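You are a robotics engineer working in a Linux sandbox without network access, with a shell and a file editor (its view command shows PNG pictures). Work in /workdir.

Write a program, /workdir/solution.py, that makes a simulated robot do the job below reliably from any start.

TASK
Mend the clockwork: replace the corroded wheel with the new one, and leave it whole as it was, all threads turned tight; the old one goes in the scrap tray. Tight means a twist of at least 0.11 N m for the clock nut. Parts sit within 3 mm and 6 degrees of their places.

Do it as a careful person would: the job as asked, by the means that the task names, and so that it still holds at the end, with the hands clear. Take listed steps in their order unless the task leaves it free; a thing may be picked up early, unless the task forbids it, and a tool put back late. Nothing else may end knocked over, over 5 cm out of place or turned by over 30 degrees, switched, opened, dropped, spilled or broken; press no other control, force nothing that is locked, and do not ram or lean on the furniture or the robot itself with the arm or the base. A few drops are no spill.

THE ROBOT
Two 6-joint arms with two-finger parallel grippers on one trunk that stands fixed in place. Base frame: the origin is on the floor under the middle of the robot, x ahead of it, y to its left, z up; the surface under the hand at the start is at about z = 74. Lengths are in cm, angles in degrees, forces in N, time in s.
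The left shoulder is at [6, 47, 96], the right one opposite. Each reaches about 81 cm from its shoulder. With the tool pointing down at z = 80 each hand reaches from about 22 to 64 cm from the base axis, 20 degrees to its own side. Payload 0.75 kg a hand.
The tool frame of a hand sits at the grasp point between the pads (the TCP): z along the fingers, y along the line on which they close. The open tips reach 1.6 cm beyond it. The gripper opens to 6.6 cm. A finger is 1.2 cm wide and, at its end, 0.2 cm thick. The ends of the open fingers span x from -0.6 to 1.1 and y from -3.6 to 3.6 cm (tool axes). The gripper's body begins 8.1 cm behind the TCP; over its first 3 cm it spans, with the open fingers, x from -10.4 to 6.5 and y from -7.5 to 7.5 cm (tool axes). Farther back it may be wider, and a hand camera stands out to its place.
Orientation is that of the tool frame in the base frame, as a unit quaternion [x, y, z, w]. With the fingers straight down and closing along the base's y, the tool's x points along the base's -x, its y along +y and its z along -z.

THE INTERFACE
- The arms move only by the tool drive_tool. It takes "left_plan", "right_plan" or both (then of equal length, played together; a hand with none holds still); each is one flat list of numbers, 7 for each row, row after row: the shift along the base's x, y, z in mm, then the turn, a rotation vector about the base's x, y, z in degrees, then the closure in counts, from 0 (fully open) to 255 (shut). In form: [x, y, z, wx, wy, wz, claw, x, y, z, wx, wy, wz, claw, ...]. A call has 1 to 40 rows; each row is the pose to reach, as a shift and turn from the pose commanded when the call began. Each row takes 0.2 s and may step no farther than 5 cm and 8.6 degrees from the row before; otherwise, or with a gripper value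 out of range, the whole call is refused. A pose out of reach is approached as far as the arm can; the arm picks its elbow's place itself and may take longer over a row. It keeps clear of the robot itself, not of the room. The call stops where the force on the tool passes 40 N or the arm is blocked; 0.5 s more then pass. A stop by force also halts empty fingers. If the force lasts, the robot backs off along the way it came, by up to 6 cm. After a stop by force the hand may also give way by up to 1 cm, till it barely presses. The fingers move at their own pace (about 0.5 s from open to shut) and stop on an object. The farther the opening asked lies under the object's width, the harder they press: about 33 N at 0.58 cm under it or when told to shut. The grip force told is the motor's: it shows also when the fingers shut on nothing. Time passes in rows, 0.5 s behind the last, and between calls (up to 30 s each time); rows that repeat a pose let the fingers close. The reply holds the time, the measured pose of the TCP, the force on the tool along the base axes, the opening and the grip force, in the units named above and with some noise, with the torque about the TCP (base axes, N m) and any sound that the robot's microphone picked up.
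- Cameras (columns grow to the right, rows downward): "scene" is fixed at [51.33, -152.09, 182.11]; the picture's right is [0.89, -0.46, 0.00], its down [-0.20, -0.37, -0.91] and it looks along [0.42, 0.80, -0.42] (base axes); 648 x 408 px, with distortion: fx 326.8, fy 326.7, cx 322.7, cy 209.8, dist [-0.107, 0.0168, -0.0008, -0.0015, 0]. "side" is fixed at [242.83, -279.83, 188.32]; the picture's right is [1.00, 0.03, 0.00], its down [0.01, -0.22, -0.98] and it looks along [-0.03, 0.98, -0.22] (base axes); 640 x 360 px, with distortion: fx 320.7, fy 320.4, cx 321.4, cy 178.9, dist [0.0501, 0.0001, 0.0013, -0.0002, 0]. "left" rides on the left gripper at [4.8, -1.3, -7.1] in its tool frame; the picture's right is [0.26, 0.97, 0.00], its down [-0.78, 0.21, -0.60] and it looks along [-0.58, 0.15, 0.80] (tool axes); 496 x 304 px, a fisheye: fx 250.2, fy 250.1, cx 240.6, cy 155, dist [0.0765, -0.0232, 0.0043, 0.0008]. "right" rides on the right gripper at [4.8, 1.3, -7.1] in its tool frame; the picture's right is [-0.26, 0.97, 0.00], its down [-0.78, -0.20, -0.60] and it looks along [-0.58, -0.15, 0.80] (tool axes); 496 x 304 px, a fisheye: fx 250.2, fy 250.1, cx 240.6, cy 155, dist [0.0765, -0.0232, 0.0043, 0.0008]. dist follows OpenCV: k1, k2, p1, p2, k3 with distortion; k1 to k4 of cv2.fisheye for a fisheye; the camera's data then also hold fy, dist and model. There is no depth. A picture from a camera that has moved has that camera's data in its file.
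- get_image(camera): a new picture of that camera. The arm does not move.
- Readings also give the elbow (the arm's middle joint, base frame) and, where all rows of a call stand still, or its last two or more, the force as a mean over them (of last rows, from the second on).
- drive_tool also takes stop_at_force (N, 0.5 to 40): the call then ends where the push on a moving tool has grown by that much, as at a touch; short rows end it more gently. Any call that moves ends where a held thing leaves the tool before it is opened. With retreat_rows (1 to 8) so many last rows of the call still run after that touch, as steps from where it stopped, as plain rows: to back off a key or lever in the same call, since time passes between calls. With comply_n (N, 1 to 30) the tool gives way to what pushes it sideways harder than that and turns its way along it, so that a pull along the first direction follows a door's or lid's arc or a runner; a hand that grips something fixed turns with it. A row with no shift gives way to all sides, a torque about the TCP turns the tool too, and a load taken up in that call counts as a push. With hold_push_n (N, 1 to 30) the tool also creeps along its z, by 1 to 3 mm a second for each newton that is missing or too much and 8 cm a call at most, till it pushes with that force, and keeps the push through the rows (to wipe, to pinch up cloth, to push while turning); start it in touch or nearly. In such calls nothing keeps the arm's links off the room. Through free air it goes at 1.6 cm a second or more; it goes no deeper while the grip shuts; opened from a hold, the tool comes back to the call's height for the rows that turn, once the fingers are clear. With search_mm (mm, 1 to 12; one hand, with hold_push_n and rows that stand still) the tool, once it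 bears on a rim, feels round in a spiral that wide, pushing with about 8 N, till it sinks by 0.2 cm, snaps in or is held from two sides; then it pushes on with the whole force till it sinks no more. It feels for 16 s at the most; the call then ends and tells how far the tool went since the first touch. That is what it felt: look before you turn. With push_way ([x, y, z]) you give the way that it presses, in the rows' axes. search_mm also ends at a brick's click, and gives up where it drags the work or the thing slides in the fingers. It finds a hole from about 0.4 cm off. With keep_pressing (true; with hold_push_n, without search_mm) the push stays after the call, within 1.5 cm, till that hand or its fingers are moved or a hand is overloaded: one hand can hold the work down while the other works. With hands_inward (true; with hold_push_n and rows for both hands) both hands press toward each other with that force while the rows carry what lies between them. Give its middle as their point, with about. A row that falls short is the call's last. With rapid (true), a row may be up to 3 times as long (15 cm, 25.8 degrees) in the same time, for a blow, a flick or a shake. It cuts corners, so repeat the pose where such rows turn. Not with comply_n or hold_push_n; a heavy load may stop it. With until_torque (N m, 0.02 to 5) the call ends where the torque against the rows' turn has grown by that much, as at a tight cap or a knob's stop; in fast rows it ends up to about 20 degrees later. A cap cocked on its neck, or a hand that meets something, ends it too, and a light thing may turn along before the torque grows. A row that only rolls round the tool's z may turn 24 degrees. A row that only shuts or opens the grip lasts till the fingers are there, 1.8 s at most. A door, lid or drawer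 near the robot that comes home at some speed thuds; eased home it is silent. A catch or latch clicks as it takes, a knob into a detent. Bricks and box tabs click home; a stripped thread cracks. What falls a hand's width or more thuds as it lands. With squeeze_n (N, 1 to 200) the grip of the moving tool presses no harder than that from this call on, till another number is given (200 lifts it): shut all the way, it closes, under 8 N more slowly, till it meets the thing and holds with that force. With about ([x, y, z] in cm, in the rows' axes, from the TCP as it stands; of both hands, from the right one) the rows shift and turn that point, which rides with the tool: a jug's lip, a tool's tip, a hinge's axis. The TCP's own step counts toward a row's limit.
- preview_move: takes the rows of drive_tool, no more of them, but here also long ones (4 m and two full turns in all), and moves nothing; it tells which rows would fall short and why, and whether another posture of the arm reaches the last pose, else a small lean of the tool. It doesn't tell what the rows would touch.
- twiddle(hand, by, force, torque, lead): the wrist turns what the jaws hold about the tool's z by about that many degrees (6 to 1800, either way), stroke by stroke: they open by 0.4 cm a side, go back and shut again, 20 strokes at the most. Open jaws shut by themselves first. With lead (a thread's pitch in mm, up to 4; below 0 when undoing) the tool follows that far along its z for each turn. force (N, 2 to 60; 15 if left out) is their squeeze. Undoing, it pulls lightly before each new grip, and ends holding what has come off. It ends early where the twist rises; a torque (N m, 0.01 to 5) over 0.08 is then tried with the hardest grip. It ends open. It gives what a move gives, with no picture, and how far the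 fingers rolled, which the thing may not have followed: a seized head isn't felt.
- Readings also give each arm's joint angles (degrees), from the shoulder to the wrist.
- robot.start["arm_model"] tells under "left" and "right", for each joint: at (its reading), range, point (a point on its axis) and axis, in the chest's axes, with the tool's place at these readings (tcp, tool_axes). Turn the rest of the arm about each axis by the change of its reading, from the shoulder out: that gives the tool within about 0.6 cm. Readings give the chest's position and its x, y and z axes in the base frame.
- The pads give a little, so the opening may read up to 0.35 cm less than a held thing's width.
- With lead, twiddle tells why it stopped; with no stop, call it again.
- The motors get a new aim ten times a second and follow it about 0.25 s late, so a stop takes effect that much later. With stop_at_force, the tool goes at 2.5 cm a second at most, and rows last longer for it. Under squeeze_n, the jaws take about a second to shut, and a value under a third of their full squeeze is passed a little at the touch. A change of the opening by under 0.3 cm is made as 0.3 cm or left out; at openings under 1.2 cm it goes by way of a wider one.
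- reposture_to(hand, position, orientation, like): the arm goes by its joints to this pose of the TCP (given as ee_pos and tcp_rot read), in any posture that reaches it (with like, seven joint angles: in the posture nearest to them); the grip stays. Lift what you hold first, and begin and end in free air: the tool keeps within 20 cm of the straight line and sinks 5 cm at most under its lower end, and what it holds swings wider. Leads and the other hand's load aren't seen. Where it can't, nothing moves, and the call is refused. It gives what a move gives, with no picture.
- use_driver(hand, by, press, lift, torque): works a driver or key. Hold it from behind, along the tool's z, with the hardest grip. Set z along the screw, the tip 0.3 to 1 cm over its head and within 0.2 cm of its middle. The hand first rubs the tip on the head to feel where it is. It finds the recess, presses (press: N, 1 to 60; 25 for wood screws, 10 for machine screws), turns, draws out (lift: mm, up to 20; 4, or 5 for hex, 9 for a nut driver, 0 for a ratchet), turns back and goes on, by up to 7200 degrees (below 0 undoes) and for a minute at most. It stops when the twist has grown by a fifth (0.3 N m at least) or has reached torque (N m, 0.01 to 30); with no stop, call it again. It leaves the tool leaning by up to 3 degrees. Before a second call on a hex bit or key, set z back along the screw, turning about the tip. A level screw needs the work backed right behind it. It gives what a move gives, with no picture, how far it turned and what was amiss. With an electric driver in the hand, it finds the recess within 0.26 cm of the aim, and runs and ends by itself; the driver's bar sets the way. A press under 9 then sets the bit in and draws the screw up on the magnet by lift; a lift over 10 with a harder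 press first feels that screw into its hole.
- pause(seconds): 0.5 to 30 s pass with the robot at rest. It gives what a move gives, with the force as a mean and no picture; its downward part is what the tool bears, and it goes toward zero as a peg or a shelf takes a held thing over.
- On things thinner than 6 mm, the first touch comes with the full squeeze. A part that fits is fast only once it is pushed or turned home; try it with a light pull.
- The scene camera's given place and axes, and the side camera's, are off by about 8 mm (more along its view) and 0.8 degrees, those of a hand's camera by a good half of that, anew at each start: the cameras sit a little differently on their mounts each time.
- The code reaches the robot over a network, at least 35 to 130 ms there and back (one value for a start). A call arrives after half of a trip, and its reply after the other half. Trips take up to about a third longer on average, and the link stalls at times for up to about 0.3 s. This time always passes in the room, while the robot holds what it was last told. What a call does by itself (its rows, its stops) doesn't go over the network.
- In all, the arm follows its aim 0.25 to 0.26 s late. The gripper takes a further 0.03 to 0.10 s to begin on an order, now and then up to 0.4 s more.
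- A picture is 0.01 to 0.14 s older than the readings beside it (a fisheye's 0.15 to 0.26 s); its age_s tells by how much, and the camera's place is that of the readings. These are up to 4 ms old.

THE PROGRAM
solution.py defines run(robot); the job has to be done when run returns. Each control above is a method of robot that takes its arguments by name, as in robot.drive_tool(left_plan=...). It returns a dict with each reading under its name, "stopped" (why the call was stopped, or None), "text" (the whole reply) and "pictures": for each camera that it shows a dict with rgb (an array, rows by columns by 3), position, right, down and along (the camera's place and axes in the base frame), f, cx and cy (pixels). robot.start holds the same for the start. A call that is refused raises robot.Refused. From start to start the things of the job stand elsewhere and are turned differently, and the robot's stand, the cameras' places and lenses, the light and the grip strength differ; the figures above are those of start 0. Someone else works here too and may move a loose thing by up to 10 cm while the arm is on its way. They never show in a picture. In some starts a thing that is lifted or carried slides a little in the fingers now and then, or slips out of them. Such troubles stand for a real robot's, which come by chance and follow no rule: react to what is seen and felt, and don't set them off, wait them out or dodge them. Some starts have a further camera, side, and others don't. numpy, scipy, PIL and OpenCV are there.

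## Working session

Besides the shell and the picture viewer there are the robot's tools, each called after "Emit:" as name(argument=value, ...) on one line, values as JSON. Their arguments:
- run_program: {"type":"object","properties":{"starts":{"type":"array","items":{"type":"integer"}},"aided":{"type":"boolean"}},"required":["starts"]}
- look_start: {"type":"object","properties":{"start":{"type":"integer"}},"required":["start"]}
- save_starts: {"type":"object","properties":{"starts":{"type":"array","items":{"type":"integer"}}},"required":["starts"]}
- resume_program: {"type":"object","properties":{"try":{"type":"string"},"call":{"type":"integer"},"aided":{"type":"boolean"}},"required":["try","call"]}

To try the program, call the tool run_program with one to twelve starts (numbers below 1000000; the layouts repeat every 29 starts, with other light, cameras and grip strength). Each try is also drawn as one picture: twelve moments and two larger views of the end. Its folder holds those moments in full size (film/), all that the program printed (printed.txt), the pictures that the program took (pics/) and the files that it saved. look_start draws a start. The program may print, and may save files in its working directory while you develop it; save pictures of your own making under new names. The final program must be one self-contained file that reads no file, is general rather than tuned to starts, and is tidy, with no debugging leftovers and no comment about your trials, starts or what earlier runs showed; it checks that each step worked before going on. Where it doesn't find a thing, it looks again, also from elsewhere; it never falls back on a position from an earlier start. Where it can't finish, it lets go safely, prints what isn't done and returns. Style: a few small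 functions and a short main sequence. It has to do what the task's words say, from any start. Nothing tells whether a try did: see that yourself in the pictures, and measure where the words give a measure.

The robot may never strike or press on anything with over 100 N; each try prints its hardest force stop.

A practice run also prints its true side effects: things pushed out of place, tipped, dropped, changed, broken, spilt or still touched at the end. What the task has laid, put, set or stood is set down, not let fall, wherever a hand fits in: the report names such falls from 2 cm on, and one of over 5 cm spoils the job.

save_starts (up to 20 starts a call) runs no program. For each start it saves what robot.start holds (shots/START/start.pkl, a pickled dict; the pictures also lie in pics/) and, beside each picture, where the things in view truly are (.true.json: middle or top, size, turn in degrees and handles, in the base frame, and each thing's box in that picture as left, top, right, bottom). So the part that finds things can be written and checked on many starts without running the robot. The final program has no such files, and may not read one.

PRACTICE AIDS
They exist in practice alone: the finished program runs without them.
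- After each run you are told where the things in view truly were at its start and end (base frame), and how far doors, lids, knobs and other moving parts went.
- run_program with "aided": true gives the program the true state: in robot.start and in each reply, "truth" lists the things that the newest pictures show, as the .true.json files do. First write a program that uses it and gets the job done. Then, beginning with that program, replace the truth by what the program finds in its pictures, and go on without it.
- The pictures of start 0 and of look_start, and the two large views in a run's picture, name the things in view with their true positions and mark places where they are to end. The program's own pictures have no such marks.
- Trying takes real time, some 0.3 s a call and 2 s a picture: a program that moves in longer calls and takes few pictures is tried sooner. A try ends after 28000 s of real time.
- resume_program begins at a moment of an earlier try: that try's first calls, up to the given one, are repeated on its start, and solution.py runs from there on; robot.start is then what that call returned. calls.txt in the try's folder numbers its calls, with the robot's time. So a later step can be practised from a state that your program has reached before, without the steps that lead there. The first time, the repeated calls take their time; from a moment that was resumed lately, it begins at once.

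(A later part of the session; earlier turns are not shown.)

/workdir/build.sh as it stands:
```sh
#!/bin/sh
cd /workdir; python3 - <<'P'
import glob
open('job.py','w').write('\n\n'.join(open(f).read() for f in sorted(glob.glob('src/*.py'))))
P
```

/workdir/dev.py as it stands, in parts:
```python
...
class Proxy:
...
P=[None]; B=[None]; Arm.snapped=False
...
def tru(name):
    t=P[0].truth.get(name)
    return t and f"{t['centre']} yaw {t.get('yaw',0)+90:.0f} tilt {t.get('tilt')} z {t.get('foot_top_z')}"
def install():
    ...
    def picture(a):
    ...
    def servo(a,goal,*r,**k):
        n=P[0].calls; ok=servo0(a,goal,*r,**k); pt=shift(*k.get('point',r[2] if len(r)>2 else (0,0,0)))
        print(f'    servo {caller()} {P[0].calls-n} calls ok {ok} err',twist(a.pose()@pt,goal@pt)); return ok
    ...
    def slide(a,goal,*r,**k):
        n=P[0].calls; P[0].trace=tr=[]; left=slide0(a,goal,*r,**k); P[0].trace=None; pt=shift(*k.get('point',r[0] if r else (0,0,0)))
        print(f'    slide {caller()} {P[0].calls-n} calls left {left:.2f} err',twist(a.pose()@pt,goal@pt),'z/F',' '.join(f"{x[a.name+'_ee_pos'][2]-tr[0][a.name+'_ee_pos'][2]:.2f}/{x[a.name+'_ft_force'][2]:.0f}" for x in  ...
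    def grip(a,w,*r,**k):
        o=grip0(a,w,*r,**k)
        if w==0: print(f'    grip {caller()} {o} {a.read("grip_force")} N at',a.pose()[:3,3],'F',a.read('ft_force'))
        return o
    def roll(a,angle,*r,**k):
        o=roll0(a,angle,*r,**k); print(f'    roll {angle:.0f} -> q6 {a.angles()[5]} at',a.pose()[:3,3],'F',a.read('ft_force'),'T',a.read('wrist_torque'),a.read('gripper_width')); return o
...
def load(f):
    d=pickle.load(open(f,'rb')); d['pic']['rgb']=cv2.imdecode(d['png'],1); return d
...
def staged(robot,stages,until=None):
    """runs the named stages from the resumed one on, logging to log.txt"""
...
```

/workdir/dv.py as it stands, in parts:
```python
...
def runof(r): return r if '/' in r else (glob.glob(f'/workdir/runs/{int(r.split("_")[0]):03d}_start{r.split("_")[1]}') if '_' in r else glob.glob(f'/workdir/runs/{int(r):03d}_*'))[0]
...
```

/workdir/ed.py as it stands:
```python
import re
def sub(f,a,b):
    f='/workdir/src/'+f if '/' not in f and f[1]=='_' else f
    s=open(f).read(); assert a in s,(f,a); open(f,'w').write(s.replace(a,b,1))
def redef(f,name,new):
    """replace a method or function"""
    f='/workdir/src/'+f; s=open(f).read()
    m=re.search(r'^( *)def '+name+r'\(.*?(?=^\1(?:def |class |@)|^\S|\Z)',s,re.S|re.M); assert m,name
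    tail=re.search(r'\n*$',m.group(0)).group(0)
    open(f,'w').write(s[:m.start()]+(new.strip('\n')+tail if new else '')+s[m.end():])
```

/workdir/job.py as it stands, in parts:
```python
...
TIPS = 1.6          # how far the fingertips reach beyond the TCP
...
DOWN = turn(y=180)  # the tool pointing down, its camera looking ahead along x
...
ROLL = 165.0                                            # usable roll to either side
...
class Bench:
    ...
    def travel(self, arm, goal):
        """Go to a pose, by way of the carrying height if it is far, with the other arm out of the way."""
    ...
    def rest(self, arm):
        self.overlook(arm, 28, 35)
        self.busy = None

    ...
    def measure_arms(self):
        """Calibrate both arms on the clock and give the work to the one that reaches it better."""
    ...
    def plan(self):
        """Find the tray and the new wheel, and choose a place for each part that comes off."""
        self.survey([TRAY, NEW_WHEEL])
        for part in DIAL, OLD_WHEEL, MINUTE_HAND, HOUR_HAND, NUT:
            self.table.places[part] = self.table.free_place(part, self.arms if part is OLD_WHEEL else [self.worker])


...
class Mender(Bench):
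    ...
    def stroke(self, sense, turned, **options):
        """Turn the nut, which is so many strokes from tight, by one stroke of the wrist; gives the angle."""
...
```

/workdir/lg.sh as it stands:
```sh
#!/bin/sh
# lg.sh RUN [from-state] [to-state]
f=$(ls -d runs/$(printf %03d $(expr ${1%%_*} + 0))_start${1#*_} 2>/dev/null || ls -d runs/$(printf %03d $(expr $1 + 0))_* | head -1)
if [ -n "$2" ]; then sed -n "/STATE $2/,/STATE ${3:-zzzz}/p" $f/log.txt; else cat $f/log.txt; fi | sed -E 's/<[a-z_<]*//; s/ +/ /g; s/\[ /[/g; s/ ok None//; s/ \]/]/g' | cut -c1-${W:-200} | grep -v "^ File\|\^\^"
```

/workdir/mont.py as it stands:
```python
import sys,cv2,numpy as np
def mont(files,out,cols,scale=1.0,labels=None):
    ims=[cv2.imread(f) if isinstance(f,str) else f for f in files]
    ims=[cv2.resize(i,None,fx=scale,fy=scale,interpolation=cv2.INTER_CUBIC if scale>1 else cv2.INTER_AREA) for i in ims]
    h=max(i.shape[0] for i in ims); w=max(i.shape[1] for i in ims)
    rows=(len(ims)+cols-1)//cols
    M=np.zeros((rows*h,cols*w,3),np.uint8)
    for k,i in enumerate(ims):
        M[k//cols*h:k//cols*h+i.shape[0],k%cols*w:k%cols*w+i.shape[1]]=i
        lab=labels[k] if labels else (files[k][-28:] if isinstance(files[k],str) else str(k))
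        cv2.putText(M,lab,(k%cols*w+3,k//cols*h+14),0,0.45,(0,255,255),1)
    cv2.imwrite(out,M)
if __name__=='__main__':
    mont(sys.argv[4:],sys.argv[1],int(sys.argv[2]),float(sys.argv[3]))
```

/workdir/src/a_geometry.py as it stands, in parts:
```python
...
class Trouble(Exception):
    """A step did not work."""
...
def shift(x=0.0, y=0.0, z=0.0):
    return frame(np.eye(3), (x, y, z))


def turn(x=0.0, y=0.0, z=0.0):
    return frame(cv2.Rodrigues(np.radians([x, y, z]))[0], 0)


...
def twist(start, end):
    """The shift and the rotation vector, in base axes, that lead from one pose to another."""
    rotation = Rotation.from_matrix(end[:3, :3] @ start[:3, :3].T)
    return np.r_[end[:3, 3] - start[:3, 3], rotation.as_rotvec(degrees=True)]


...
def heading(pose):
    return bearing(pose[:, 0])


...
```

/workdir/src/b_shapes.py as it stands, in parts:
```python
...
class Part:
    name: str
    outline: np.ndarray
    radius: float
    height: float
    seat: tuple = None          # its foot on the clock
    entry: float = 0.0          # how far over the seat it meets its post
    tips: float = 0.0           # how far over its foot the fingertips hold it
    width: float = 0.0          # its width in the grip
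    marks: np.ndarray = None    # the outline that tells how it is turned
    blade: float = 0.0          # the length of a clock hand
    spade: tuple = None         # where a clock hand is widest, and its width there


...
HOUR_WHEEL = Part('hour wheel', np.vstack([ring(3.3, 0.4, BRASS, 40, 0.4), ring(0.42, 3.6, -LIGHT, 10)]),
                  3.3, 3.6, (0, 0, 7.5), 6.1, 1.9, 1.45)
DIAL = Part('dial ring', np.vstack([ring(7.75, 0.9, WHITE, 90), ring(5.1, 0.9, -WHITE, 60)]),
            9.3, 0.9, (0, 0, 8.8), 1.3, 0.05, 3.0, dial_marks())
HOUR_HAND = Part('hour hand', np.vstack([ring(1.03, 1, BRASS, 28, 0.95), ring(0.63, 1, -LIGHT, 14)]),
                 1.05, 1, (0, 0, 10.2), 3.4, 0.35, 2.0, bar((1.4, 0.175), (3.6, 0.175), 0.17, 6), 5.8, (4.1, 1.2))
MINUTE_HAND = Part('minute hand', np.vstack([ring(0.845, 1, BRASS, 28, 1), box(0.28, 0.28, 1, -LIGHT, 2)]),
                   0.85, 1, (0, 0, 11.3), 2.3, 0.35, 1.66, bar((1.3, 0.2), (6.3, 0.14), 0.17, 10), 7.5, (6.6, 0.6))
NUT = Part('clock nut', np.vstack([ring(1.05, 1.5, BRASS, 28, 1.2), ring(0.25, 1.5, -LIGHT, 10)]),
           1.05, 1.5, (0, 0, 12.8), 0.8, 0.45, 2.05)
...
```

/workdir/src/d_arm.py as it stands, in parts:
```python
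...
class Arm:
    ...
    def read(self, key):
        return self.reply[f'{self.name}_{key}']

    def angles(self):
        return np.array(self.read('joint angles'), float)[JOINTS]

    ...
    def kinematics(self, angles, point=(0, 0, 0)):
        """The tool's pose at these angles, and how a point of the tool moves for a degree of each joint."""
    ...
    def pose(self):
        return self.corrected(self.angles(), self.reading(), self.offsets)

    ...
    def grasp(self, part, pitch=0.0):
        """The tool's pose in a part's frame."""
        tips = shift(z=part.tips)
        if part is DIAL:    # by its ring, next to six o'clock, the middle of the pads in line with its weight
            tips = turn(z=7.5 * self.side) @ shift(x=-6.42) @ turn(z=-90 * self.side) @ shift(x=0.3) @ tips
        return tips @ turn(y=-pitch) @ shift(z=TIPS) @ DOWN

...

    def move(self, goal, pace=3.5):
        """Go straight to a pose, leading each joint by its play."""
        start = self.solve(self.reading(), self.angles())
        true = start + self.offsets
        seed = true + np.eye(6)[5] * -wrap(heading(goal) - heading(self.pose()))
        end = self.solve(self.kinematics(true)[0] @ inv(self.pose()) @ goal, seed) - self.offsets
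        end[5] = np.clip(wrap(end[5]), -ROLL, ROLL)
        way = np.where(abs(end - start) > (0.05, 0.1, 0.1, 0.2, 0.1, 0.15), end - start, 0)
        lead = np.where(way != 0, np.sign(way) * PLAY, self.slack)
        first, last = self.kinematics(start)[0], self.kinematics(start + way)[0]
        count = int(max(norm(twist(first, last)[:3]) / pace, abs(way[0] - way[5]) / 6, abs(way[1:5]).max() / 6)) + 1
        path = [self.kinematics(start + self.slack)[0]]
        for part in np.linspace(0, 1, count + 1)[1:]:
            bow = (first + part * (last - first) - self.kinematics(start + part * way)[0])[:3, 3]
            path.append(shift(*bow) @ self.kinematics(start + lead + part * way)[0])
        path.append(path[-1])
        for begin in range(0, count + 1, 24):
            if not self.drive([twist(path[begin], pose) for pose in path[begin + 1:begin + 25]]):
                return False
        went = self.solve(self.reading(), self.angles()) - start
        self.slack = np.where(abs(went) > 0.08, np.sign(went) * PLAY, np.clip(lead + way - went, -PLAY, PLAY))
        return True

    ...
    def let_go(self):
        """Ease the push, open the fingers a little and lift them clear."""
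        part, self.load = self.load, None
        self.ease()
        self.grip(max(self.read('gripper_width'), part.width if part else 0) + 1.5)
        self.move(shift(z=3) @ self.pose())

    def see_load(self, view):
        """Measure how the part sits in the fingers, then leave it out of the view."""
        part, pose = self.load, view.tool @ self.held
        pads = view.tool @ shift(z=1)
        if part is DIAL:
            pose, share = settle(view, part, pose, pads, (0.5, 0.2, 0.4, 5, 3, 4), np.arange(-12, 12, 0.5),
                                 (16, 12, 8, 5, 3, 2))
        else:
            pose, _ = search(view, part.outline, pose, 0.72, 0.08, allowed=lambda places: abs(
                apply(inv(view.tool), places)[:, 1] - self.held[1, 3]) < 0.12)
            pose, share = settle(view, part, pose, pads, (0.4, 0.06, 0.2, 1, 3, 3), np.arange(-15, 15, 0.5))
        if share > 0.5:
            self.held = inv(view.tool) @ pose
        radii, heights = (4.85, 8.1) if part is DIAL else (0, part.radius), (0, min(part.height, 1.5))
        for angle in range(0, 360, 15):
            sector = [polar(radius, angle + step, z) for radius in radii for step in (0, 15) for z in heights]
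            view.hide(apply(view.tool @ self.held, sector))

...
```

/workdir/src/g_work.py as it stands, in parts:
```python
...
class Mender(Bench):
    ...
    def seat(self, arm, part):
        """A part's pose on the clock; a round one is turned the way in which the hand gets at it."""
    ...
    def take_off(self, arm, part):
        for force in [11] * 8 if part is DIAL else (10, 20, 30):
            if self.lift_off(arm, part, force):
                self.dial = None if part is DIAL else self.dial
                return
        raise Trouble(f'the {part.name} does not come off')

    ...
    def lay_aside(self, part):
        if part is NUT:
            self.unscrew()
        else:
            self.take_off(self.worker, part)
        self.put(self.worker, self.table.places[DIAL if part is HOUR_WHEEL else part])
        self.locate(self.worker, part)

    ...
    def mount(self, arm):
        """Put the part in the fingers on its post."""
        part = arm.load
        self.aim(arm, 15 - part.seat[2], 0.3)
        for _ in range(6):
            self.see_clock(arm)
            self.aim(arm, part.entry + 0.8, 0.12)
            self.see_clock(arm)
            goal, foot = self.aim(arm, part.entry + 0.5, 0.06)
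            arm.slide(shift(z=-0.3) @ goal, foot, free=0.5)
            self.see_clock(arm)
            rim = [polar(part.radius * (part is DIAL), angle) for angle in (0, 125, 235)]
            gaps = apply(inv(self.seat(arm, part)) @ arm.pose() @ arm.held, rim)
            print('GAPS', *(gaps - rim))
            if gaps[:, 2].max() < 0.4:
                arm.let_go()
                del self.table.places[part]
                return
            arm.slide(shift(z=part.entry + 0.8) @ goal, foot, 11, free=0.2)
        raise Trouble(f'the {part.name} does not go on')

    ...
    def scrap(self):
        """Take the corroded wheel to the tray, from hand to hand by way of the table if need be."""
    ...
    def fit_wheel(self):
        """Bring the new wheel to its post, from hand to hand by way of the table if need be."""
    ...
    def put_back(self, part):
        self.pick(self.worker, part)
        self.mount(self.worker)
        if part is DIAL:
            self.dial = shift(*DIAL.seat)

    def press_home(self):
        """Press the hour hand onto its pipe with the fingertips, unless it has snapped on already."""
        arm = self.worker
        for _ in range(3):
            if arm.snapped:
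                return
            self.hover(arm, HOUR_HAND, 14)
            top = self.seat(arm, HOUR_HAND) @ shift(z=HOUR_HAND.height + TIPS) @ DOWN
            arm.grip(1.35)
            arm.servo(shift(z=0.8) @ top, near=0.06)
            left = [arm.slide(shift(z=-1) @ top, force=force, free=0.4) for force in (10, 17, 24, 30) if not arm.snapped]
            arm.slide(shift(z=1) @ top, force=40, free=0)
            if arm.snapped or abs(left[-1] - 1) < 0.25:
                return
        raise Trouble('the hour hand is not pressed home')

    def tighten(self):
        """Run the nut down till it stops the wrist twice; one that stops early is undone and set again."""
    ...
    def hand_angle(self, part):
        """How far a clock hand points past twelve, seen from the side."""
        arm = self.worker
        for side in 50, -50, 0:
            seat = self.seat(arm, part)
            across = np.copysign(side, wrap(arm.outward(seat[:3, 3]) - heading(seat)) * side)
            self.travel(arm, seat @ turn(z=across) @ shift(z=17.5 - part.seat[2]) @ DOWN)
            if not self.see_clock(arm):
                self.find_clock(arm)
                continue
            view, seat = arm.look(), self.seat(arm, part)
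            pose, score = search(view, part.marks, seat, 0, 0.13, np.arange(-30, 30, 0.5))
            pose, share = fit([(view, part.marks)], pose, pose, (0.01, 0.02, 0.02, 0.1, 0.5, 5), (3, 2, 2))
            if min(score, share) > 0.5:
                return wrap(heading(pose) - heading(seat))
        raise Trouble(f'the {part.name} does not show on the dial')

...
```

View /workdir/v/m1.png

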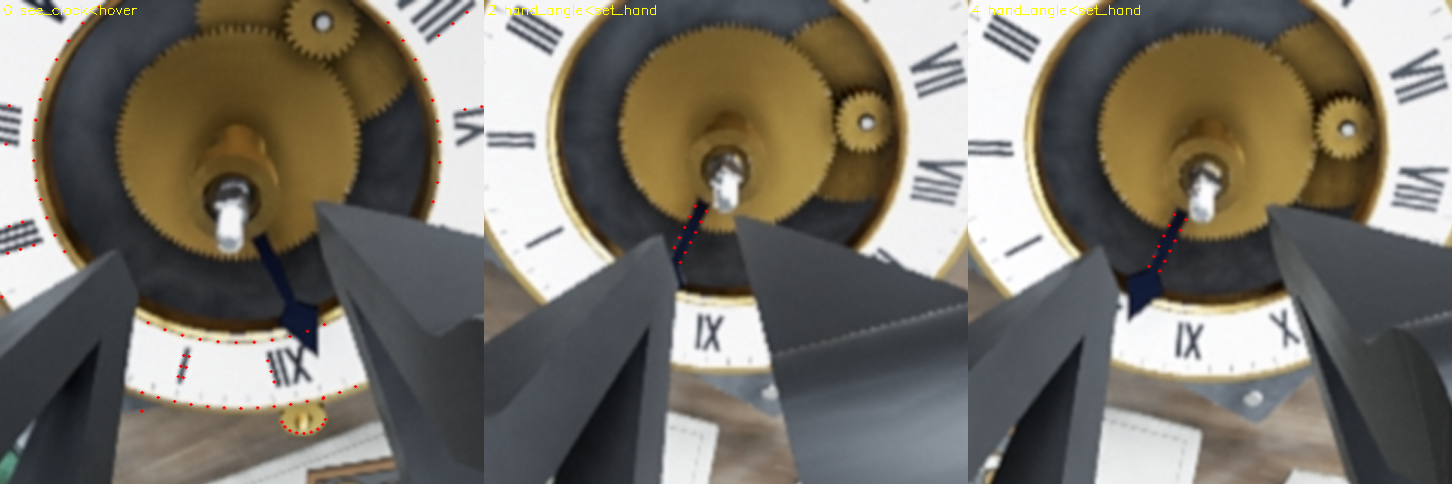

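```bash
cd /workdir && cat > tr.py <<'E'
"""tr.py RUN from to [arm]"""
import sys,pickle
from dv import runof,np
def trace(run):
    out=[]
    try:
        with open(f'{runof(run)}/trace.pkl','rb') as f:
            while True: out.append(pickle.load(f))
    except EOFError: pass
    return out
if __name__=='__main__':
    arm='right'
    for n,k,kw,who,rep,slack in trace(sys.argv[1]):
        arm='left' if 'left_plan' in kw else 'right' if 'right_plan' in kw else arm
        if int(sys.argv[2])<=n<=int(sys.argv[3]) and k!='get_image':
            p=np.reshape(kw.get(arm+'_plan',[0]*7),(-1,7))
            print(n,who[:26],arm[0],len(p),np.round(p[-1],1).tolist(),'->',rep[arm+'_ee_pos'],rep[arm+'_joint angles'] if 'j' in sys.argv else '','F',rep[arm+'_ft_force'],'T',rep[arm+'_wrist_torque'],'w',rep[arm+'_gripper_width'],rep[arm+'_grip_force'],(rep['stopped'] or '')[:30])
E
python3 tr.py 40 44 56; python3 tr.py 38 126 127 j
```

```text
44 drive<move<servo r 2 [-1.2, -1.0, -45.5, -1.1, 1.2, 0.2, 60.0] -> [47.05, -10.35, 86.44]  F [-0.8, 0.1, 2.2] T [-0.07, 0.04, -0.06] w 5.11 0.0 
45 drive<nudge<slide r 1 [3.1, 2.0, 1.3, -0.0, 0.0, 0.0, 60.0] -> [47.15, -10.38, 86.12]  F [-5.3, -4.3, 0.3] T [0.03, -0.08, -0.04] w 5.11 0.1 
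46 drive<nudge<slide r 1 [-1.2, 1.7, -3.4, 0.0, -0.0, -0.0, 60.0] -> [47.27, -10.34, 86.02]  F [-1.7, -2.4, 0.9] T [-0.05, 0.03, -0.02] w 5.11 0.0 
47 drive<nudge<slide r 1 [-5.0, 1.6, 1.6, 0.0, -0.0, -0.0, 60.0] -> [47.06, -10.43, 85.63]  F [2.8, 2.5, -0.2] T [-0.06, 0.03, 0.06] w 5.11 0.0 
48 drive<nudge<slide r 1 [0.5, 0.3, -4.9, 0.0, -0.0, -0.0, 60.0] -> [47.06, -10.35, 85.46]  F [1.7, 1.4, -0.3] T [-0.09, 0.02, 0.07] w 5.11 0.0 
49 drive<nudge<servo r 1 [4.7, -4.6, -2.2, 0.0, -0.0, -0.0, 60.0] -> [47.14, -10.35, 85.43]  F [1.3, 1.2, 0.7] T [-0.04, 0.02, -0.07] w 5.11 0.0 
50 drive<grip<set_hand r 3 [0.0, 0.0, 0.0, 0.0, 0.0, 0.0, 207.0] -> [47.22, -9.95, 85.31]  F [5.8, 7.2, -1.7] T [0.01, -0.01, -0.09] w 1.37 3.4 
51 drive<grip<set_hand r 3 [0.0, 0.0, 0.0, 0.0, 0.0, 0.0, 139.0] -> [47.13, -10.36, 85.04]  F [2.1, 2.7, -0.2] T [0.04, -0.03, -0.07] w 2.96 0.1 
52 drive<move<set_hand r 3 [4.3, 3.7, 62.5, 1.7, -1.9, -0.2, 139.0] -> [47.34, -10.2, 89.93]  F [0.5, -0.1, -2.1] T [0.06, 0.0, -0.05] w 2.96 0.1 
53 drive<move<travel r 3 [-0.8, -0.8, 50.6, -0.1, 0.1, -0.3, 139.0] -> [47.52, -10.09, 95.28]  F [0.1, 0.1, -1.6] T [0.09, -0.02, 0.07] w 2.96 0.0 
54 drive<move<travel r 10 [-46.3, 11.7, 9.3, -1.0, 1.0, 50.3, 139.0] -> [43.46, -9.09, 96.56]  F [4.4, 4.5, -0.1] T [-0.03, -0.04, -0.05] w 2.96 0.0 
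55 drive<move<travel r 3 [-1.7, -1.4, -65.0, -3.1, -0.3, 0.2, 139.0] -> [43.16, -9.22, 91.56]  F [0.2, 0.2, 1.6] T [0.03, 0.07, 0.03] w 2.96 0.2 
126 drive<grip<let_go r 3 [0.0, 0.0, 0.0, 0.0, 0.0, 0.0, 120.0] -> [43.09, -9.13, 88.52] [46.4, 41.2, 0.0, 60.7, -2.1, 79.8, 86.4] F [-0.7, -0.8, -0.1] T [0.05, 0.0, -0.05] w 3.51 0.0 
127 drive<move<let_go r 2 [1.7, 1.7, 33.9, 0.5, -0.5, -0.2, 120.0] -> [43.16, -9.01, 90.89] [46.4, 41.2, 0.0, 56.1, -2.1, 85.2, 86.1] F [-0.6, -0.2, -1.6] T [0.05, -0.07, -0.06] w 3.51 0.0 
```

```bash
cd /workdir && cat > e1.py <<'E'
from ed import *
sub('b_shapes.py',"    spade: tuple = None         # where a clock hand is widest, and its width there\n","")
sub('b_shapes.py',", 5.8, (4.1, 1.2))",", 5.8)")
sub('b_shapes.py',", 7.5, (6.6, 0.6))",", 7.5)")
sub('d_arm.py',"np.arange(-15, 15, 0.5))","np.arange(-30, 30, 0.5))")
sub('g_work.py',"            if gaps[:, 2].max() < 0.4:\n                arm.let_go()\n                del self.table.places[part]\n",
"            if gaps[:, 2].max() < 0.45:\n                if part is HOUR_HAND and not arm.snapped:\n                    arm.slide(shift(z=-0.4) @ arm.pose(), force=15, free=0)\n                arm.let_go()\n                self.table.places.pop(part, None)\n")
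redef('g_work.py','set_hand','''
    def set_hour_hand(self):
        """Press the hour hand home; that fixes its turn, so one that is askew comes off again."""
        for near in 3, 3, 4, 5:
            self.press_home()
            if abs(self.hand_angle(HOUR_HAND)) < near:
                return
            self.take_off(self.worker, HOUR_HAND)
            self.mount(self.worker)
        raise Trouble('the hour hand does not point to twelve')

    def set_minute_hand(self):
        """Bring the minute hand, which the nut drags along, back to twelve by closing the fingers round its tip."""
        arm = self.worker
        for near in 2.5, 2.5, 3.5, 5:
            if abs(self.hand_angle(MINUTE_HAND)) < near:
                return
            goal = self.seat(arm, MINUTE_HAND) @ shift(x=6.6, z=TIPS - 0.4) @ DOWN
            arm.grip(5)
            self.travel(arm, shift(z=4) @ goal)
            arm.slide(goal)
            arm.servo(goal, near=0.07, level=0.2)
            arm.grip(0.7)
            arm.grip(3)
            arm.move(shift(z=4) @ goal)
        raise Trouble('the minute hand does not point to twelve')
''')
E
python3 e1.py && ./build.sh && cat > solution.py <<'E'
import sys; sys.path.insert(0,'/workdir')
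from dev import *
nm=lambda p:p.name.replace(' ','_')
S=[('arms',lambda b:b.measure_arms()),('plan',lambda b:b.plan())]
S+=[('off_'+nm(p),lambda b,p=p:b.lay_aside(p)) for p in (NUT,MINUTE_HAND,HOUR_HAND,DIAL,HOUR_WHEEL)]
S+=[('scrap',lambda b:b.scrap()),('wheel',lambda b:b.fit_wheel())]
S+=[('on_'+nm(p),lambda b,p=p:b.put_back(p)) for p in (HOUR_WHEEL,DIAL,HOUR_HAND)]
S+=[('set_hour',lambda b:b.set_hour_hand())]
S+=[('on_'+nm(p),lambda b,p=p:b.put_back(p)) for p in (MINUTE_HAND,NUT)]
S+=[('tight',lambda b:b.tighten()),('set_minute',lambda b:b.set_minute_hand()),('rest',lambda b:b.rest(b.worker))]
def run(robot): staged(robot,S)
E
```

```text
(no output)
```

Emit:
resume_program(try="036_start3", call=643, aided=true)

```text
start 3: the program ran to its end; ended at 745 s after 49 calls; force stops 0; side effects: none; picture: runs/041_start3/film.png
truly, at the start (base frame, cm): clock movement middle [43.0, -9.1, 80.8], turned -108.0 degrees; hour wheel middle [43.0, -9.1, 83.3], turned -108.0 degrees; new wheel middle [37.1, 14.3, 74.9], turned -37.0 degrees; dial ring middle [43.6, -9.3, 83.2], turned -108.0 degrees; minute hand middle [46.1, -10.1, 85.8], turned -108.0 degrees; hour hand middle [45.2, -9.8, 84.7], turned -108.0 degrees; clock nut middle [43.0, -9.1, 87.1], turned -108.0 degrees; corroded wheel middle [41.1, -5.4, 81.7], turned -108.0 degrees; scrap tray top [52.0, -36.0, 74.4], turned -90.0 degrees; scrap tray middle [52.0, -36.0, 75.2], turned -90.0 degrees
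truly, at the end (base frame, cm): clock movement middle [43.0, -9.1, 80.8], turned -108.0 degrees; hour wheel middle [43.0, -9.1, 83.3], turned -113.0 degrees; new wheel middle [41.1, -5.3, 81.7], turned -51.0 degrees; dial ring middle [43.7, -9.3, 83.2], turned -108.0 degrees; minute hand middle [35.6, -28.3, 74.5], turned -56.0 degrees; hour hand middle [45.3, -9.4, 84.7], turned -98.0 degrees; clock nut middle [29.8, -26.3, 74.7], turned 14.0 degrees; corroded wheel middle [52.3, -35.8, 75.3], turned 179.0 degrees; scrap tray top [52.0, -36.0, 74.4], turned -90.0 degrees; leaflet middle [71.3, -25.0, 87.3], turned -92.0 degrees; scrap tray middle [52.0, -36.0, 75.2], turned -90.0 degrees
done on_hour_hand Refused('row 1 steps farther than a row can; nothing moved') calls 48 pics 3 real 75
```

```bash
cd /workdir && W=260 ./lg.sh 41 | grep -v "search se\|see_clock\|truth" | tail -22;  python3 tr.py 41 40 56 j
```

```text
resumed /workdir/runs/036_start3/state_on_hour_hand.pkl
 servo press_home 4 calls err [0.03 -0. 0.07 0.75 -0.62 0.16]
 slide press_home 8 calls left 0.94 err [-0.16 -0.09 -0.94 -0.06 0.11 -0.11] z/F 0.00/0 -0.44/1 -0.45/2 -0.62/2 -0.67/2 -0.75/3 -0.77/10 -0.78/11
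 >> drive_tool heard: snap
 slide press_home 7 calls left 0.87 err [-0.07 -0.01 -0.87 -1.44 1.52 -0.12] z/F 0.00/10 -0.01/11 -0.09/12 -0.08/15 -0.07/17 -0.07/17 -0.07/19
 slide press_home 19 calls left 0.14 err [0.99 0.26 0.14 1.32 -1.4 -1.09] z/F 0.00/17 0.00/14 0.00/12 0.00/9 0.00/6 0.00/5 0.01/4 0.00/2 0.01/-0 0.07/-2 0.10/0 0.26/-0 0.29/-2 0.49/-2 0.59/-2 0.71/-2 0.83/-2 0.93/-2 1.01/-2
 [2] search hand_angle score 1.00 at [43.28 -8.69 84.16] yaw -6
 [2] fit hand_angle share 1.00 at [43.28 -8.69 84.16] yaw -6.8 tilt 0.1 moved [-0. -0. -0. -0. 0. -0.53]
Traceback (most recent call last):
Refused: row 1 steps farther than a row can; nothing moved
40 drive<slide<press_home r 1 [0.0, -0.0, 2.5, -0.0, -0.0, -0.0, 204.0] -> [42.36, -9.46, 87.63] [46.8, 40.7, 0.0, 63.4, -2.3, 78.6, 62.7] F [-1.4, 0.1, -2.3] T [0.02, -0.06, -0.04] w 1.33 0.9 
41 drive<slide<press_home r 1 [0.0, -0.0, 2.2, -0.0, -0.0, -0.0, 204.0] -> [42.3, -9.46, 87.71] [46.8, 40.7, 0.0, 63.2, -2.3, 78.9, 62.7] F [-0.1, -0.1, -2.1] T [0.03, -0.05, -0.06] w 1.33 0.3 
42 drive<move<travel r 4 [0.6, 0.4, 88.5, 1.1, -1.1, -0.5, 204.0] -> [42.6, -9.11, 96.51] [46.9, 38.1, 0.0, 51.0, -2.3, 92.4, 62.6] F [1.3, 0.7, -2.5] T [0.04, 0.0, -0.02] w 1.29 0.0 
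43 drive<move<travel r 10 [9.0, -5.9, -32.9, -1.8, 3.1, 48.3, 204.0] -> [43.39, -9.5, 94.71] [45.4, 39.3, 0.0, 52.2, -1.0, 90.4, 13.2] F [-1.3, -1.0, 0.5] T [-0.05, 0.03, -0.03] w 1.29 0.1 
44 drive<move<travel r 3 [-5.0, 6.1, -31.4, -0.3, -1.8, 1.8, 204.0] -> [43.2, -9.15, 91.7] [46.4, 39.2, 0.0, 58.2, -2.4, 83.4, 12.9] F [0.7, 1.2, 1.5] T [-0.03, 0.02, -0.05] w 1.29 0.1 
47 drive<move<travel r 2 [1.2, 1.2, 37.8, 0.4, -0.4, -0.3, 204.0] -> [43.09, -9.24, 94.07] [46.4, 39.3, 0.0, 53.5, -2.4, 89.0, 12.6] F [0.8, 1.2, -2.3] T [-0.03, 0.03, 0.01] w 1.29 0.0 
48 drive<move<travel r 10 [6.1, -3.2, 10.2, 2.1, -2.3, -52.0, 204.0] -> [43.65, -9.28, 95.42] [46.4, 39.3, 0.0, 50.9, -3.7, 90.7, 64.0] F [-2.1, -2.2, -1.6] T [0.01, -0.07, 0.09] w 1.29 0.0 
```

```bash
cd /workdir && cat > e1.py <<'E'
from ed import *
sub('d_arm.py',"""        count = int(max(norm(twist(first, last)[:3]) / pace, abs(way[0] - way[5]) / 6, abs(way[1:5]).max() / 6)) + 1
        path = [self.kinematics(start + self.slack)[0]]
        for part in np.linspace(0, 1, count + 1)[1:]:
""","""        far, turned = norm(twist(first, last).reshape(2, 3), axis=1)
        count = int(max(far / 3.5, np.hypot(way[0] - way[5], abs(way[1:5]).max()) / 6.5, turned / 6.5)) + 1
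        path = [self.kinematics(start + self.slack)[0]]
        for part in np.linspace(0, 1, count + 1):
""")
sub('d_arm.py',"        for begin in range(0, count + 1, 24):","        for begin in range(0, count + 2, 24):")
sub('d_arm.py',"def move(self, goal, pace=3.5):","def move(self, goal):")
sub('g_work.py',"            arm.slide(shift(z=1) @ top, force=40, free=0)\n","            arm.move(shift(z=4) @ top)\n")
E
python3 e1.py && ./build.sh
```

```text
(no output)
```

Emit:
resume_program(try="036_start3", call=643, aided=true)

```text
start 3: the program ran to its end; ended at 1028 s after 279 calls; force stops 0; side effects: none; picture: runs/042_start3/film.png
truly, at the start (base frame, cm): clock movement middle [43.0, -9.1, 80.8], turned -108.0 degrees; hour wheel middle [43.0, -9.1, 83.3], turned -108.0 degrees; new wheel middle [37.1, 14.3, 74.9], turned -37.0 degrees; dial ring middle [43.6, -9.3, 83.2], turned -108.0 degrees; minute hand middle [46.1, -10.1, 85.8], turned -108.0 degrees; hour hand middle [45.2, -9.8, 84.7], turned -108.0 degrees; clock nut middle [43.0, -9.1, 87.1], turned -108.0 degrees; corroded wheel middle [41.1, -5.4, 81.7], turned -108.0 degrees; scrap tray top [52.0, -36.0, 74.4], turned -90.0 degrees; scrap tray middle [52.0, -36.0, 75.2], turned -90.0 degrees
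truly, at the end (base frame, cm): clock movement middle [43.0, -9.1, 80.8], turned -108.0 degrees; hour wheel middle [43.0, -9.1, 83.3], turned -110.0 degrees; new wheel middle [41.1, -5.3, 81.7], turned -51.0 degrees; dial ring middle [43.7, -9.3, 83.2], turned -108.0 degrees; minute hand middle [46.1, -10.2, 85.8], turned -109.0 degrees; hour hand middle [45.2, -9.8, 84.7], turned -107.0 degrees; clock nut middle [43.0, -9.1, 87.1], turned -25.0 degrees; corroded wheel middle [52.3, -35.8, 75.3], turned 179.0 degrees; scrap tray top [52.0, -36.0, 74.4], turned -90.0 degrees; scrap tray middle [52.0, -36.0, 75.2], turned -90.0 degrees
done rest  calls 279 pics 31 real 421
```

```bash
cd /workdir && W=230 ./lg.sh 42 | grep -v "search se\|fit settle\|see_clock\|servo" | cut -c1-230 | tail -90
```

```text
 truth minute hand [35.6, -28.3, 74.5] yaw 34 tilt 0 z [74.0, 75.0]
 truth hour hand [45.3, -9.5, 84.8] yaw -8 tilt 0 z [84.3, 85.3]
 truth clock nut [29.8, -26.3, 74.7] yaw 104 tilt 0 z [74.0, 75.5]
 truth corroded wheel [52.3, -35.8, 75.3] yaw 269 tilt 0 z [74.4, 76.1]
 truth scrap tray [52.0, -36.0, 75.2] yaw 0 tilt 0 z [74.0, 76.4]
 >> drive_tool heard: snap
 slide press_home 7 calls left 0.85 err [-0.05 -0.03 -0.85 -1.28 1.13 0.09] z/F 0.00/1 -0.23/2 -0.44/2 -0.46/5 -0.47/7 -0.50/10 -0.58/15
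 truth hour hand [45.3, -9.4, 84.7] yaw -8 tilt 0 z [84.2, 85.2]
 [2] search hand_angle score 0.85 at [43.27 -8.68 84.14] yaw -9
 [2] fit hand_angle share 0.89 at [43.27 -8.68 84.14] yaw -7.4 tilt 0.1 moved [0. 0. 0. 0. -0. 1.97]
 slide lift_off 5 calls left -0.34 err [0.07 0.07 0.34 -0.33 -0.18 0.17] z/F 0.00/1 -0.20/0 -0.40/1 -0.56/0 -1.13/0
 grip grab 1.96 23.0 N at [43.22 -8.78 85.73] F [-0.5, -0.6, -0.8]
 >> drive_tool heard: pop
 slide lift_off 21 calls left 0.06 err [-0. -0.05 0.06 1.27 -1.18 -0.69] z/F 0.00/-2 0.00/-7 0.26/-1 0.36/-4 0.54/-3 0.61/-3 0.86/-2 1.16/-2 1.31/-2 1.59/-3 1.89/-3 2.07/-2 2.36/-3 2.56/-3 2.86/-2 3.09/-2 3.47/-2 3.71/-1 4.03/-3 4
 truth hour wheel [43.0, -9.1, 83.3] yaw -20 tilt 0 z [81.5, 85.1]
 truth hour hand [45.3, -9.5, 89.6] yaw -7 tilt 2 z [89.0, 90.3]
 truth hour hand [45.1, -9.7, 88.9] yaw -17 tilt 1 z [88.3, 89.5]
 slide mount 21 calls left 0.35 err [-0.03 -0.01 -0.35 -0.55 0.34 -0.09] z/F 0.00/1 -0.28/1 -0.58/1 -0.59/-0 -0.76/1 -0.90/1 -1.22/1 -1.30/1 -1.59/1 -1.82/2 -2.10/2 -2.24/1 -2.53/1 -2.74/1 -3.03/0 -3.19/4 -3.55/2 -3.73/2 -3.87/3 -
 truth hour hand [45.2, -9.8, 84.9] yaw -17 tilt 1 z [84.3, 85.4]
GAPS [-0.05 0.09 0.2] [-0.05 0.09 0.2] [-0.05 0.09 0.2]
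 >> drive_tool heard: snap
 slide mount 3 calls left 0.19 err [-0.02 0.05 -0.19 -0.08 0.14 0.02] z/F 0.00/12 -0.11/14 -0.19/17
 truth hour hand [45.2, -9.8, 84.7] yaw -17 tilt 0 z [84.2, 85.2]
 [8] search hand_angle score 0.96 at [43.28 -8.68 84.15] yaw -16
 [8] fit hand_angle share 1.00 at [43.28 -8.68 84.15] yaw -17.2 tilt 0.1 moved [0. 0. 0. -0. -0. -0.8]
=== STATE set_hour t=786.2 calls 95
 [9] search sight score 1.00 at [33.24 -29.8 73.93] yaw 34
 slide pick 4 calls left 0.01 err [0.02 0. -0.01 -0.04 -0.38 0.04] z/F 0.00/2 -0.26/-0 -0.46/1 -0.74/2
 grip grab 1.66 23.2 N at [33.35 -29.77 75.77] F [0.3, 0.3, 2.0]
 truth minute hand [35.9, -28.2, 78.8] yaw 34 tilt 1 z [78.3, 79.4]
 truth minute hand [46.0, -10.1, 89.9] yaw -18 tilt 1 z [89.3, 90.5]
 truth minute hand [46.0, -10.0, 89.3] yaw -18 tilt 1 z [88.7, 89.9]
 slide mount 18 calls left 0.10 err [-0.14 0.08 -0.1 -0.76 0.82 0.09] z/F 0.00/0 -0.49/-0 -0.52/0 -0.70/2 -0.88/0 -0.88/0 -1.11/2 -1.22/1 -1.35/2 -1.51/1 -1.63/1 -1.81/1 -1.98/1 -2.20/2 -2.42/2 -2.66/2 -2.77/5 -2.79/9
 truth minute hand [46.1, -10.1, 86.0] yaw -18 tilt 3 z [85.3, 86.7]
GAPS [0.03 0.01 -0.09] [0.03 0.01 -0.09] [0.03 0.01 -0.09]
=== STATE on_minute_hand t=828.1 calls 137
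 truth minute hand [46.1, -10.2, 85.8] yaw -18 tilt 2 z [85.1, 86.4]
 [14] search sight score 1.00 at [30.02 -25.87 73.99] yaw 45
 slide pick 5 calls left -0.00 err [-0.15 -0.12 0. -0.05 -0.73 -0.06] z/F 0.00/1 -0.14/1 -0.37/1 -0.64/1 -0.73/1
 grip grab 2.07 23.0 N at [30.34 -25.82 76.03] F [-2.1, -1.2, 4.2]
 truth clock nut [29.6, -26.3, 79.0] yaw 104 tilt 1 z [78.2, 79.8]
 truth clock nut [43.0, -9.3, 89.8] yaw 105 tilt 1 z [89.0, 90.6]
 truth clock nut [42.9, -9.2, 89.1] yaw 105 tilt 1 z [88.3, 89.9]
 slide mount 10 calls left 0.26 err [-0.05 -0.01 -0.26 -1.11 1.31 0.1] z/F 0.00/0 -0.26/-0 -0.66/0 -0.78/-1 -0.85/1 -0.94/-0 -1.28/1 -1.31/1 -1.46/-1 -1.47/8
 truth minute hand [46.1, -10.1, 85.8] yaw -18 tilt 2 z [85.1, 86.4]
 truth clock nut [43.0, -9.1, 87.6] yaw 106 tilt 0 z [86.8, 88.3]
GAPS [0.06 0.02 -0.13] [0.06 0.02 -0.13] [0.06 0.02 -0.13]
=== STATE on_clock_nut t=864.2 calls 172
 roll -165 -> q6 -164.6 at [43.26 -8.37 91.23] F [1.4, 1.7, -0.5] T [-0.05, -0.03, -0.02] 3.59
 grip stroke 2.04 23.0 N at [43.3 -8.63 88.81] F [-1.0, -2.2, -0.4]
 roll 329 -> q6 165.0 at [43.22 -8.59 88.75] F [-1.0, -2.9, 0.0] T [0.06, 0.04, 0.07] 2.0
 roll -330 -> q6 -164.4 at [43.18 -8.5 88.86] F [-2.3, -2.7, -1.2] T [0.05, -0.01, -0.04] 3.4
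 grip stroke 2.0 23.1 N at [43.27 -8.69 88.65] F [-1.1, -0.6, -0.1]
 roll 330 -> q6 164.9 at [43.2 -8.65 88.59] F [-2.7, -4.4, -0.3] T [0.1, 0.1, 0.11] 2.0
 roll -330 -> q6 -164.3 at [43.23 -8.49 88.7] F [-0.1, 0.2, -0.7] T [0.01, -0.02, -0.06] 3.4
 grip stroke 2.04 23.3 N at [43.32 -8.66 88.7] F [4.0, 2.5, 1.3]
 roll 330 -> q6 164.9 at [43.22 -8.59 88.66] F [2.2, 1.6, -1.4] T [-0.02, 0.03, 0.05] 2.0
 roll -330 -> q6 -164.2 at [43.1 -8.66 88.68] F [-1.9, -1.8, -1.0] T [0.03, -0.02, -0.07] 3.4
 grip stroke 2.07 22.6 N at [43.22 -8.7 88.55] F [4.7, 3.1, 3.0]
 roll 330 -> q6 164.9 at [43.18 -8.71 88.49] F [2.8, 1.6, 0.5] T [-0.11, 0.15, 0.07] 2.04
 roll -330 -> q6 -164.3 at [43.01 -8.67 88.47] F [-0.4, -1.0, -0.6] T [-0.02, 0.0, -0.01] 3.4
 grip stroke 2.04 23.1 N at [43.33 -8.65 88.66] F [-4.4, -4.6, -0.2]
 roll 330 -> q6 164.2 at [43.28 -8.54 88.58] F [-1.6, -1.3, 0.3] T [-0.07, -0.05, 0.08] 2.0
 roll -329 -> q6 -164.5 at [43.45 -8.69 88.52] F [-0.1, 0.0, -0.4] T [-0.01, 0.04, -0.05] 3.4
 grip stroke 2.04 22.4 N at [43.2 -8.71 88.5] F [4.1, 2.6, 3.3]
 roll 329 -> q6 164.9 at [43.17 -8.69 88.46] F [1.3, -1.1, -1.0] T [-0.09, 0.07, 0.06] 2.04
 roll -330 -> q6 -164.1 at [42.91 -8.6 88.38] F [-2.9, -3.0, -0.3] T [0.06, -0.04, -0.02] 3.4
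 grip stroke 2.04 22.9 N at [43.28 -8.67 88.37] F [1.9, 1.0, -0.2]
 >> drive_tool stopped in row 14 (right hand): the torque grew by the amount asked; the commanded pose is now the measured one
 roll 330 -> q6 94.6 at [43.08 -8.6 88.3] F [-1.6, -0.8, 0.3] T [0.05, -0.03, -0.22] 2.04
=== STATE tight t=961.0 calls 222
 truth minute hand [46.0, -10.5, 85.8] yaw -26 tilt 0 z [85.3, 86.3]
 truth clock nut [43.0, -9.1, 87.1] yaw 59 tilt 0 z [86.3, 87.8]
 [20] search hand_angle score 0.42 at [43.28 -8.67 85.23] yaw -19
 [20] fit hand_angle share 0.18 at [43.28 -8.67 85.23] yaw -18.0 tilt 0.1 moved [0. 0. 0. 0. -0. 0.78]
 [22] search hand_angle score 0.30 at [43.22 -8.8 85.24] yaw -48
 [22] fit hand_angle share 0.23 at [43.22 -8.8 85.24] yaw -47.2 tilt 0.1 moved [0. 0. -0. 0. 0. 0.65]
 [24] search hand_angle score 0.67 at [43.27 -8.74 85.24] yaw -26
 [24] fit hand_angle share 0.75 at [43.27 -8.74 85.24] yaw -25.8 tilt 0.0 moved [-0. -0. -0. 0.01 0.01 0.59]
 slide set_minute_hand 17 calls left 0.02 err [-0.03 0.06 -0.02 -0.88 1. -0.18] z/F 0.00/0 0.02/0 -0.04/1 -0.42/1 -0.88/1 -1.14/0 -1.41/0 -1.63/0 -1.83/1 -2.06/1 -2.38/1 -2.57/2 -2.74/1 -3.04/0 -3.47/1 -3.60/2 -3.72/0
 truth minute hand [46.1, -10.2, 85.8] yaw -19 tilt 0 z [85.3, 86.3]
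 truth clock nut [43.0, -9.1, 87.1] yaw 65 tilt 0 z [86.3, 87.8]
 [26] search hand_angle score 0.51 at [43.27 -8.67 85.24] yaw -23
 [26] fit hand_angle share 0.20 at [43.27 -8.67 85.24] yaw -22.6 tilt 0.1 moved [0. 0. 0. 0. -0. 0.74]
 [28] search hand_angle score 0.38 at [43.24 -8.79 85.25] yaw -0
 [28] fit hand_angle share 0.22 at [43.24 -8.79 85.25] yaw -0.0 tilt 0.1 moved [-0. -0. 0. 0. 0. 0.39]
 [30] search hand_angle score 0.52 at [43.3 -8.75 85.23] yaw -20
 [30] fit hand_angle share 0.60 at [43.3 -8.75 85.23] yaw -19.1 tilt 0.0 moved [-0. -0. -0. 0. 0.01 0.75]
=== STATE set_minute t=1022.1 calls 276
=== STATE rest t=1028.1 calls 279
```

```bash
cd /workdir && python3 dv.py 42 3 2.2 20 22 24 26 28 30 c
```

```text
(no output)
```

View /workdir/v/m1.png

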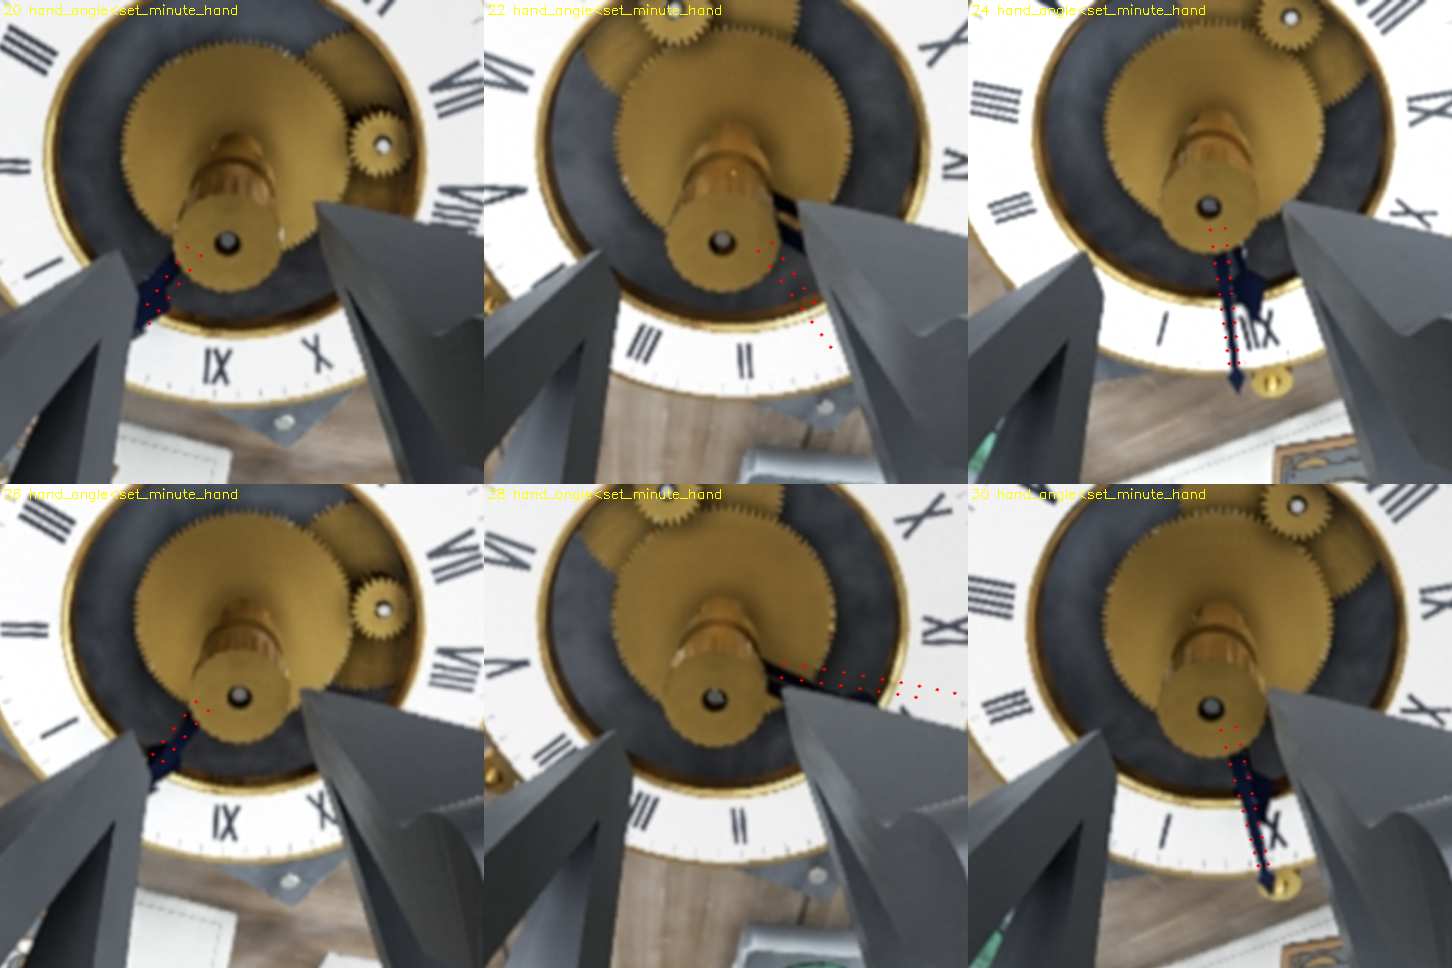

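```bash
cd /workdir && cat > solution.py <<'E'
import sys; sys.path.insert(0,'/workdir')
from dev import *
nm=lambda p:p.name.replace(' ','_')
def exp(b):
    a=b.worker
    for k in range(6): b.stroke(1,7-k)
    a.grip(NUT.width+1.4); a.roll(-ROLL-a.angles()[5])
    goal=b.clock@shift(*NUT.seat)@shift(z=-0.45)
    a.servo(goal@turn(z=heading(a.pose()@DOWN)-heading(goal))@a.grasp(NUT),0.1,0.15); a.grip(0)
    a.roll(170)
    def note(tag):
        r=a.robot.pause(seconds=0.5); a.reply=r; a.picture(); t=P[0].truth
        print('EXP',tag,'q6',a.angles()[5],'T',a.read('wrist_torque'),'nut',t['clock nut'].get('yaw'),t['clock nut']['foot_top_z'],'hand',t['minute hand'].get('yaw'))
    for k in range(24):
        a.roll(5); note('+')
    for k in range(16):
        a.roll(-4); note('-')
S=[('on_clock_nut',None),('exp',exp)]
def run(robot): staged(robot,S)
E
```

```text
(no output)
```

Emit:
resume_program(try="042_start3", call=815, aided=true)

```text
start 3: the program ran to its end; ended at 1041 s after 166 calls; force stops 0; side effects: hand nut is still touched; picture: runs/043_start3/film.png
truly, at the start (base frame, cm): clock movement middle [43.0, -9.1, 80.8], turned -108.0 degrees; hour wheel middle [43.0, -9.1, 83.3], turned -108.0 degrees; new wheel middle [37.1, 14.3, 74.9], turned -37.0 degrees; dial ring middle [43.6, -9.3, 83.2], turned -108.0 degrees; minute hand middle [46.1, -10.1, 85.8], turned -108.0 degrees; hour hand middle [45.2, -9.8, 84.7], turned -108.0 degrees; clock nut middle [43.0, -9.1, 87.1], turned -108.0 degrees; corroded wheel middle [41.1, -5.4, 81.7], turned -108.0 degrees; scrap tray top [52.0, -36.0, 74.4], turned -90.0 degrees; scrap tray middle [52.0, -36.0, 75.2], turned -90.0 degrees
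truly, at the end (base frame, cm): clock movement middle [43.0, -9.1, 80.8], turned -108.0 degrees; hour wheel middle [43.0, -9.1, 83.3], turned -110.0 degrees; new wheel middle [41.1, -5.3, 81.7], turned -51.0 degrees; dial ring middle [43.7, -9.3, 83.2], turned -108.0 degrees; minute hand middle [46.1, -10.2, 85.8], turned -109.0 degrees; hour hand middle [45.2, -9.8, 84.7], turned -107.0 degrees; clock nut middle [43.0, -9.1, 87.1], turned 15.0 degrees; corroded wheel middle [52.3, -35.8, 75.3], turned 179.0 degrees; scrap tray top [52.0, -36.0, 74.4], turned -90.0 degrees; scrap tray middle [52.0, -36.0, 75.2], turned -90.0 degrees; leaflet middle [71.3, -25.0, 87.3], turned -92.0 degrees
done exp  calls 166 pics 40 real 405
```

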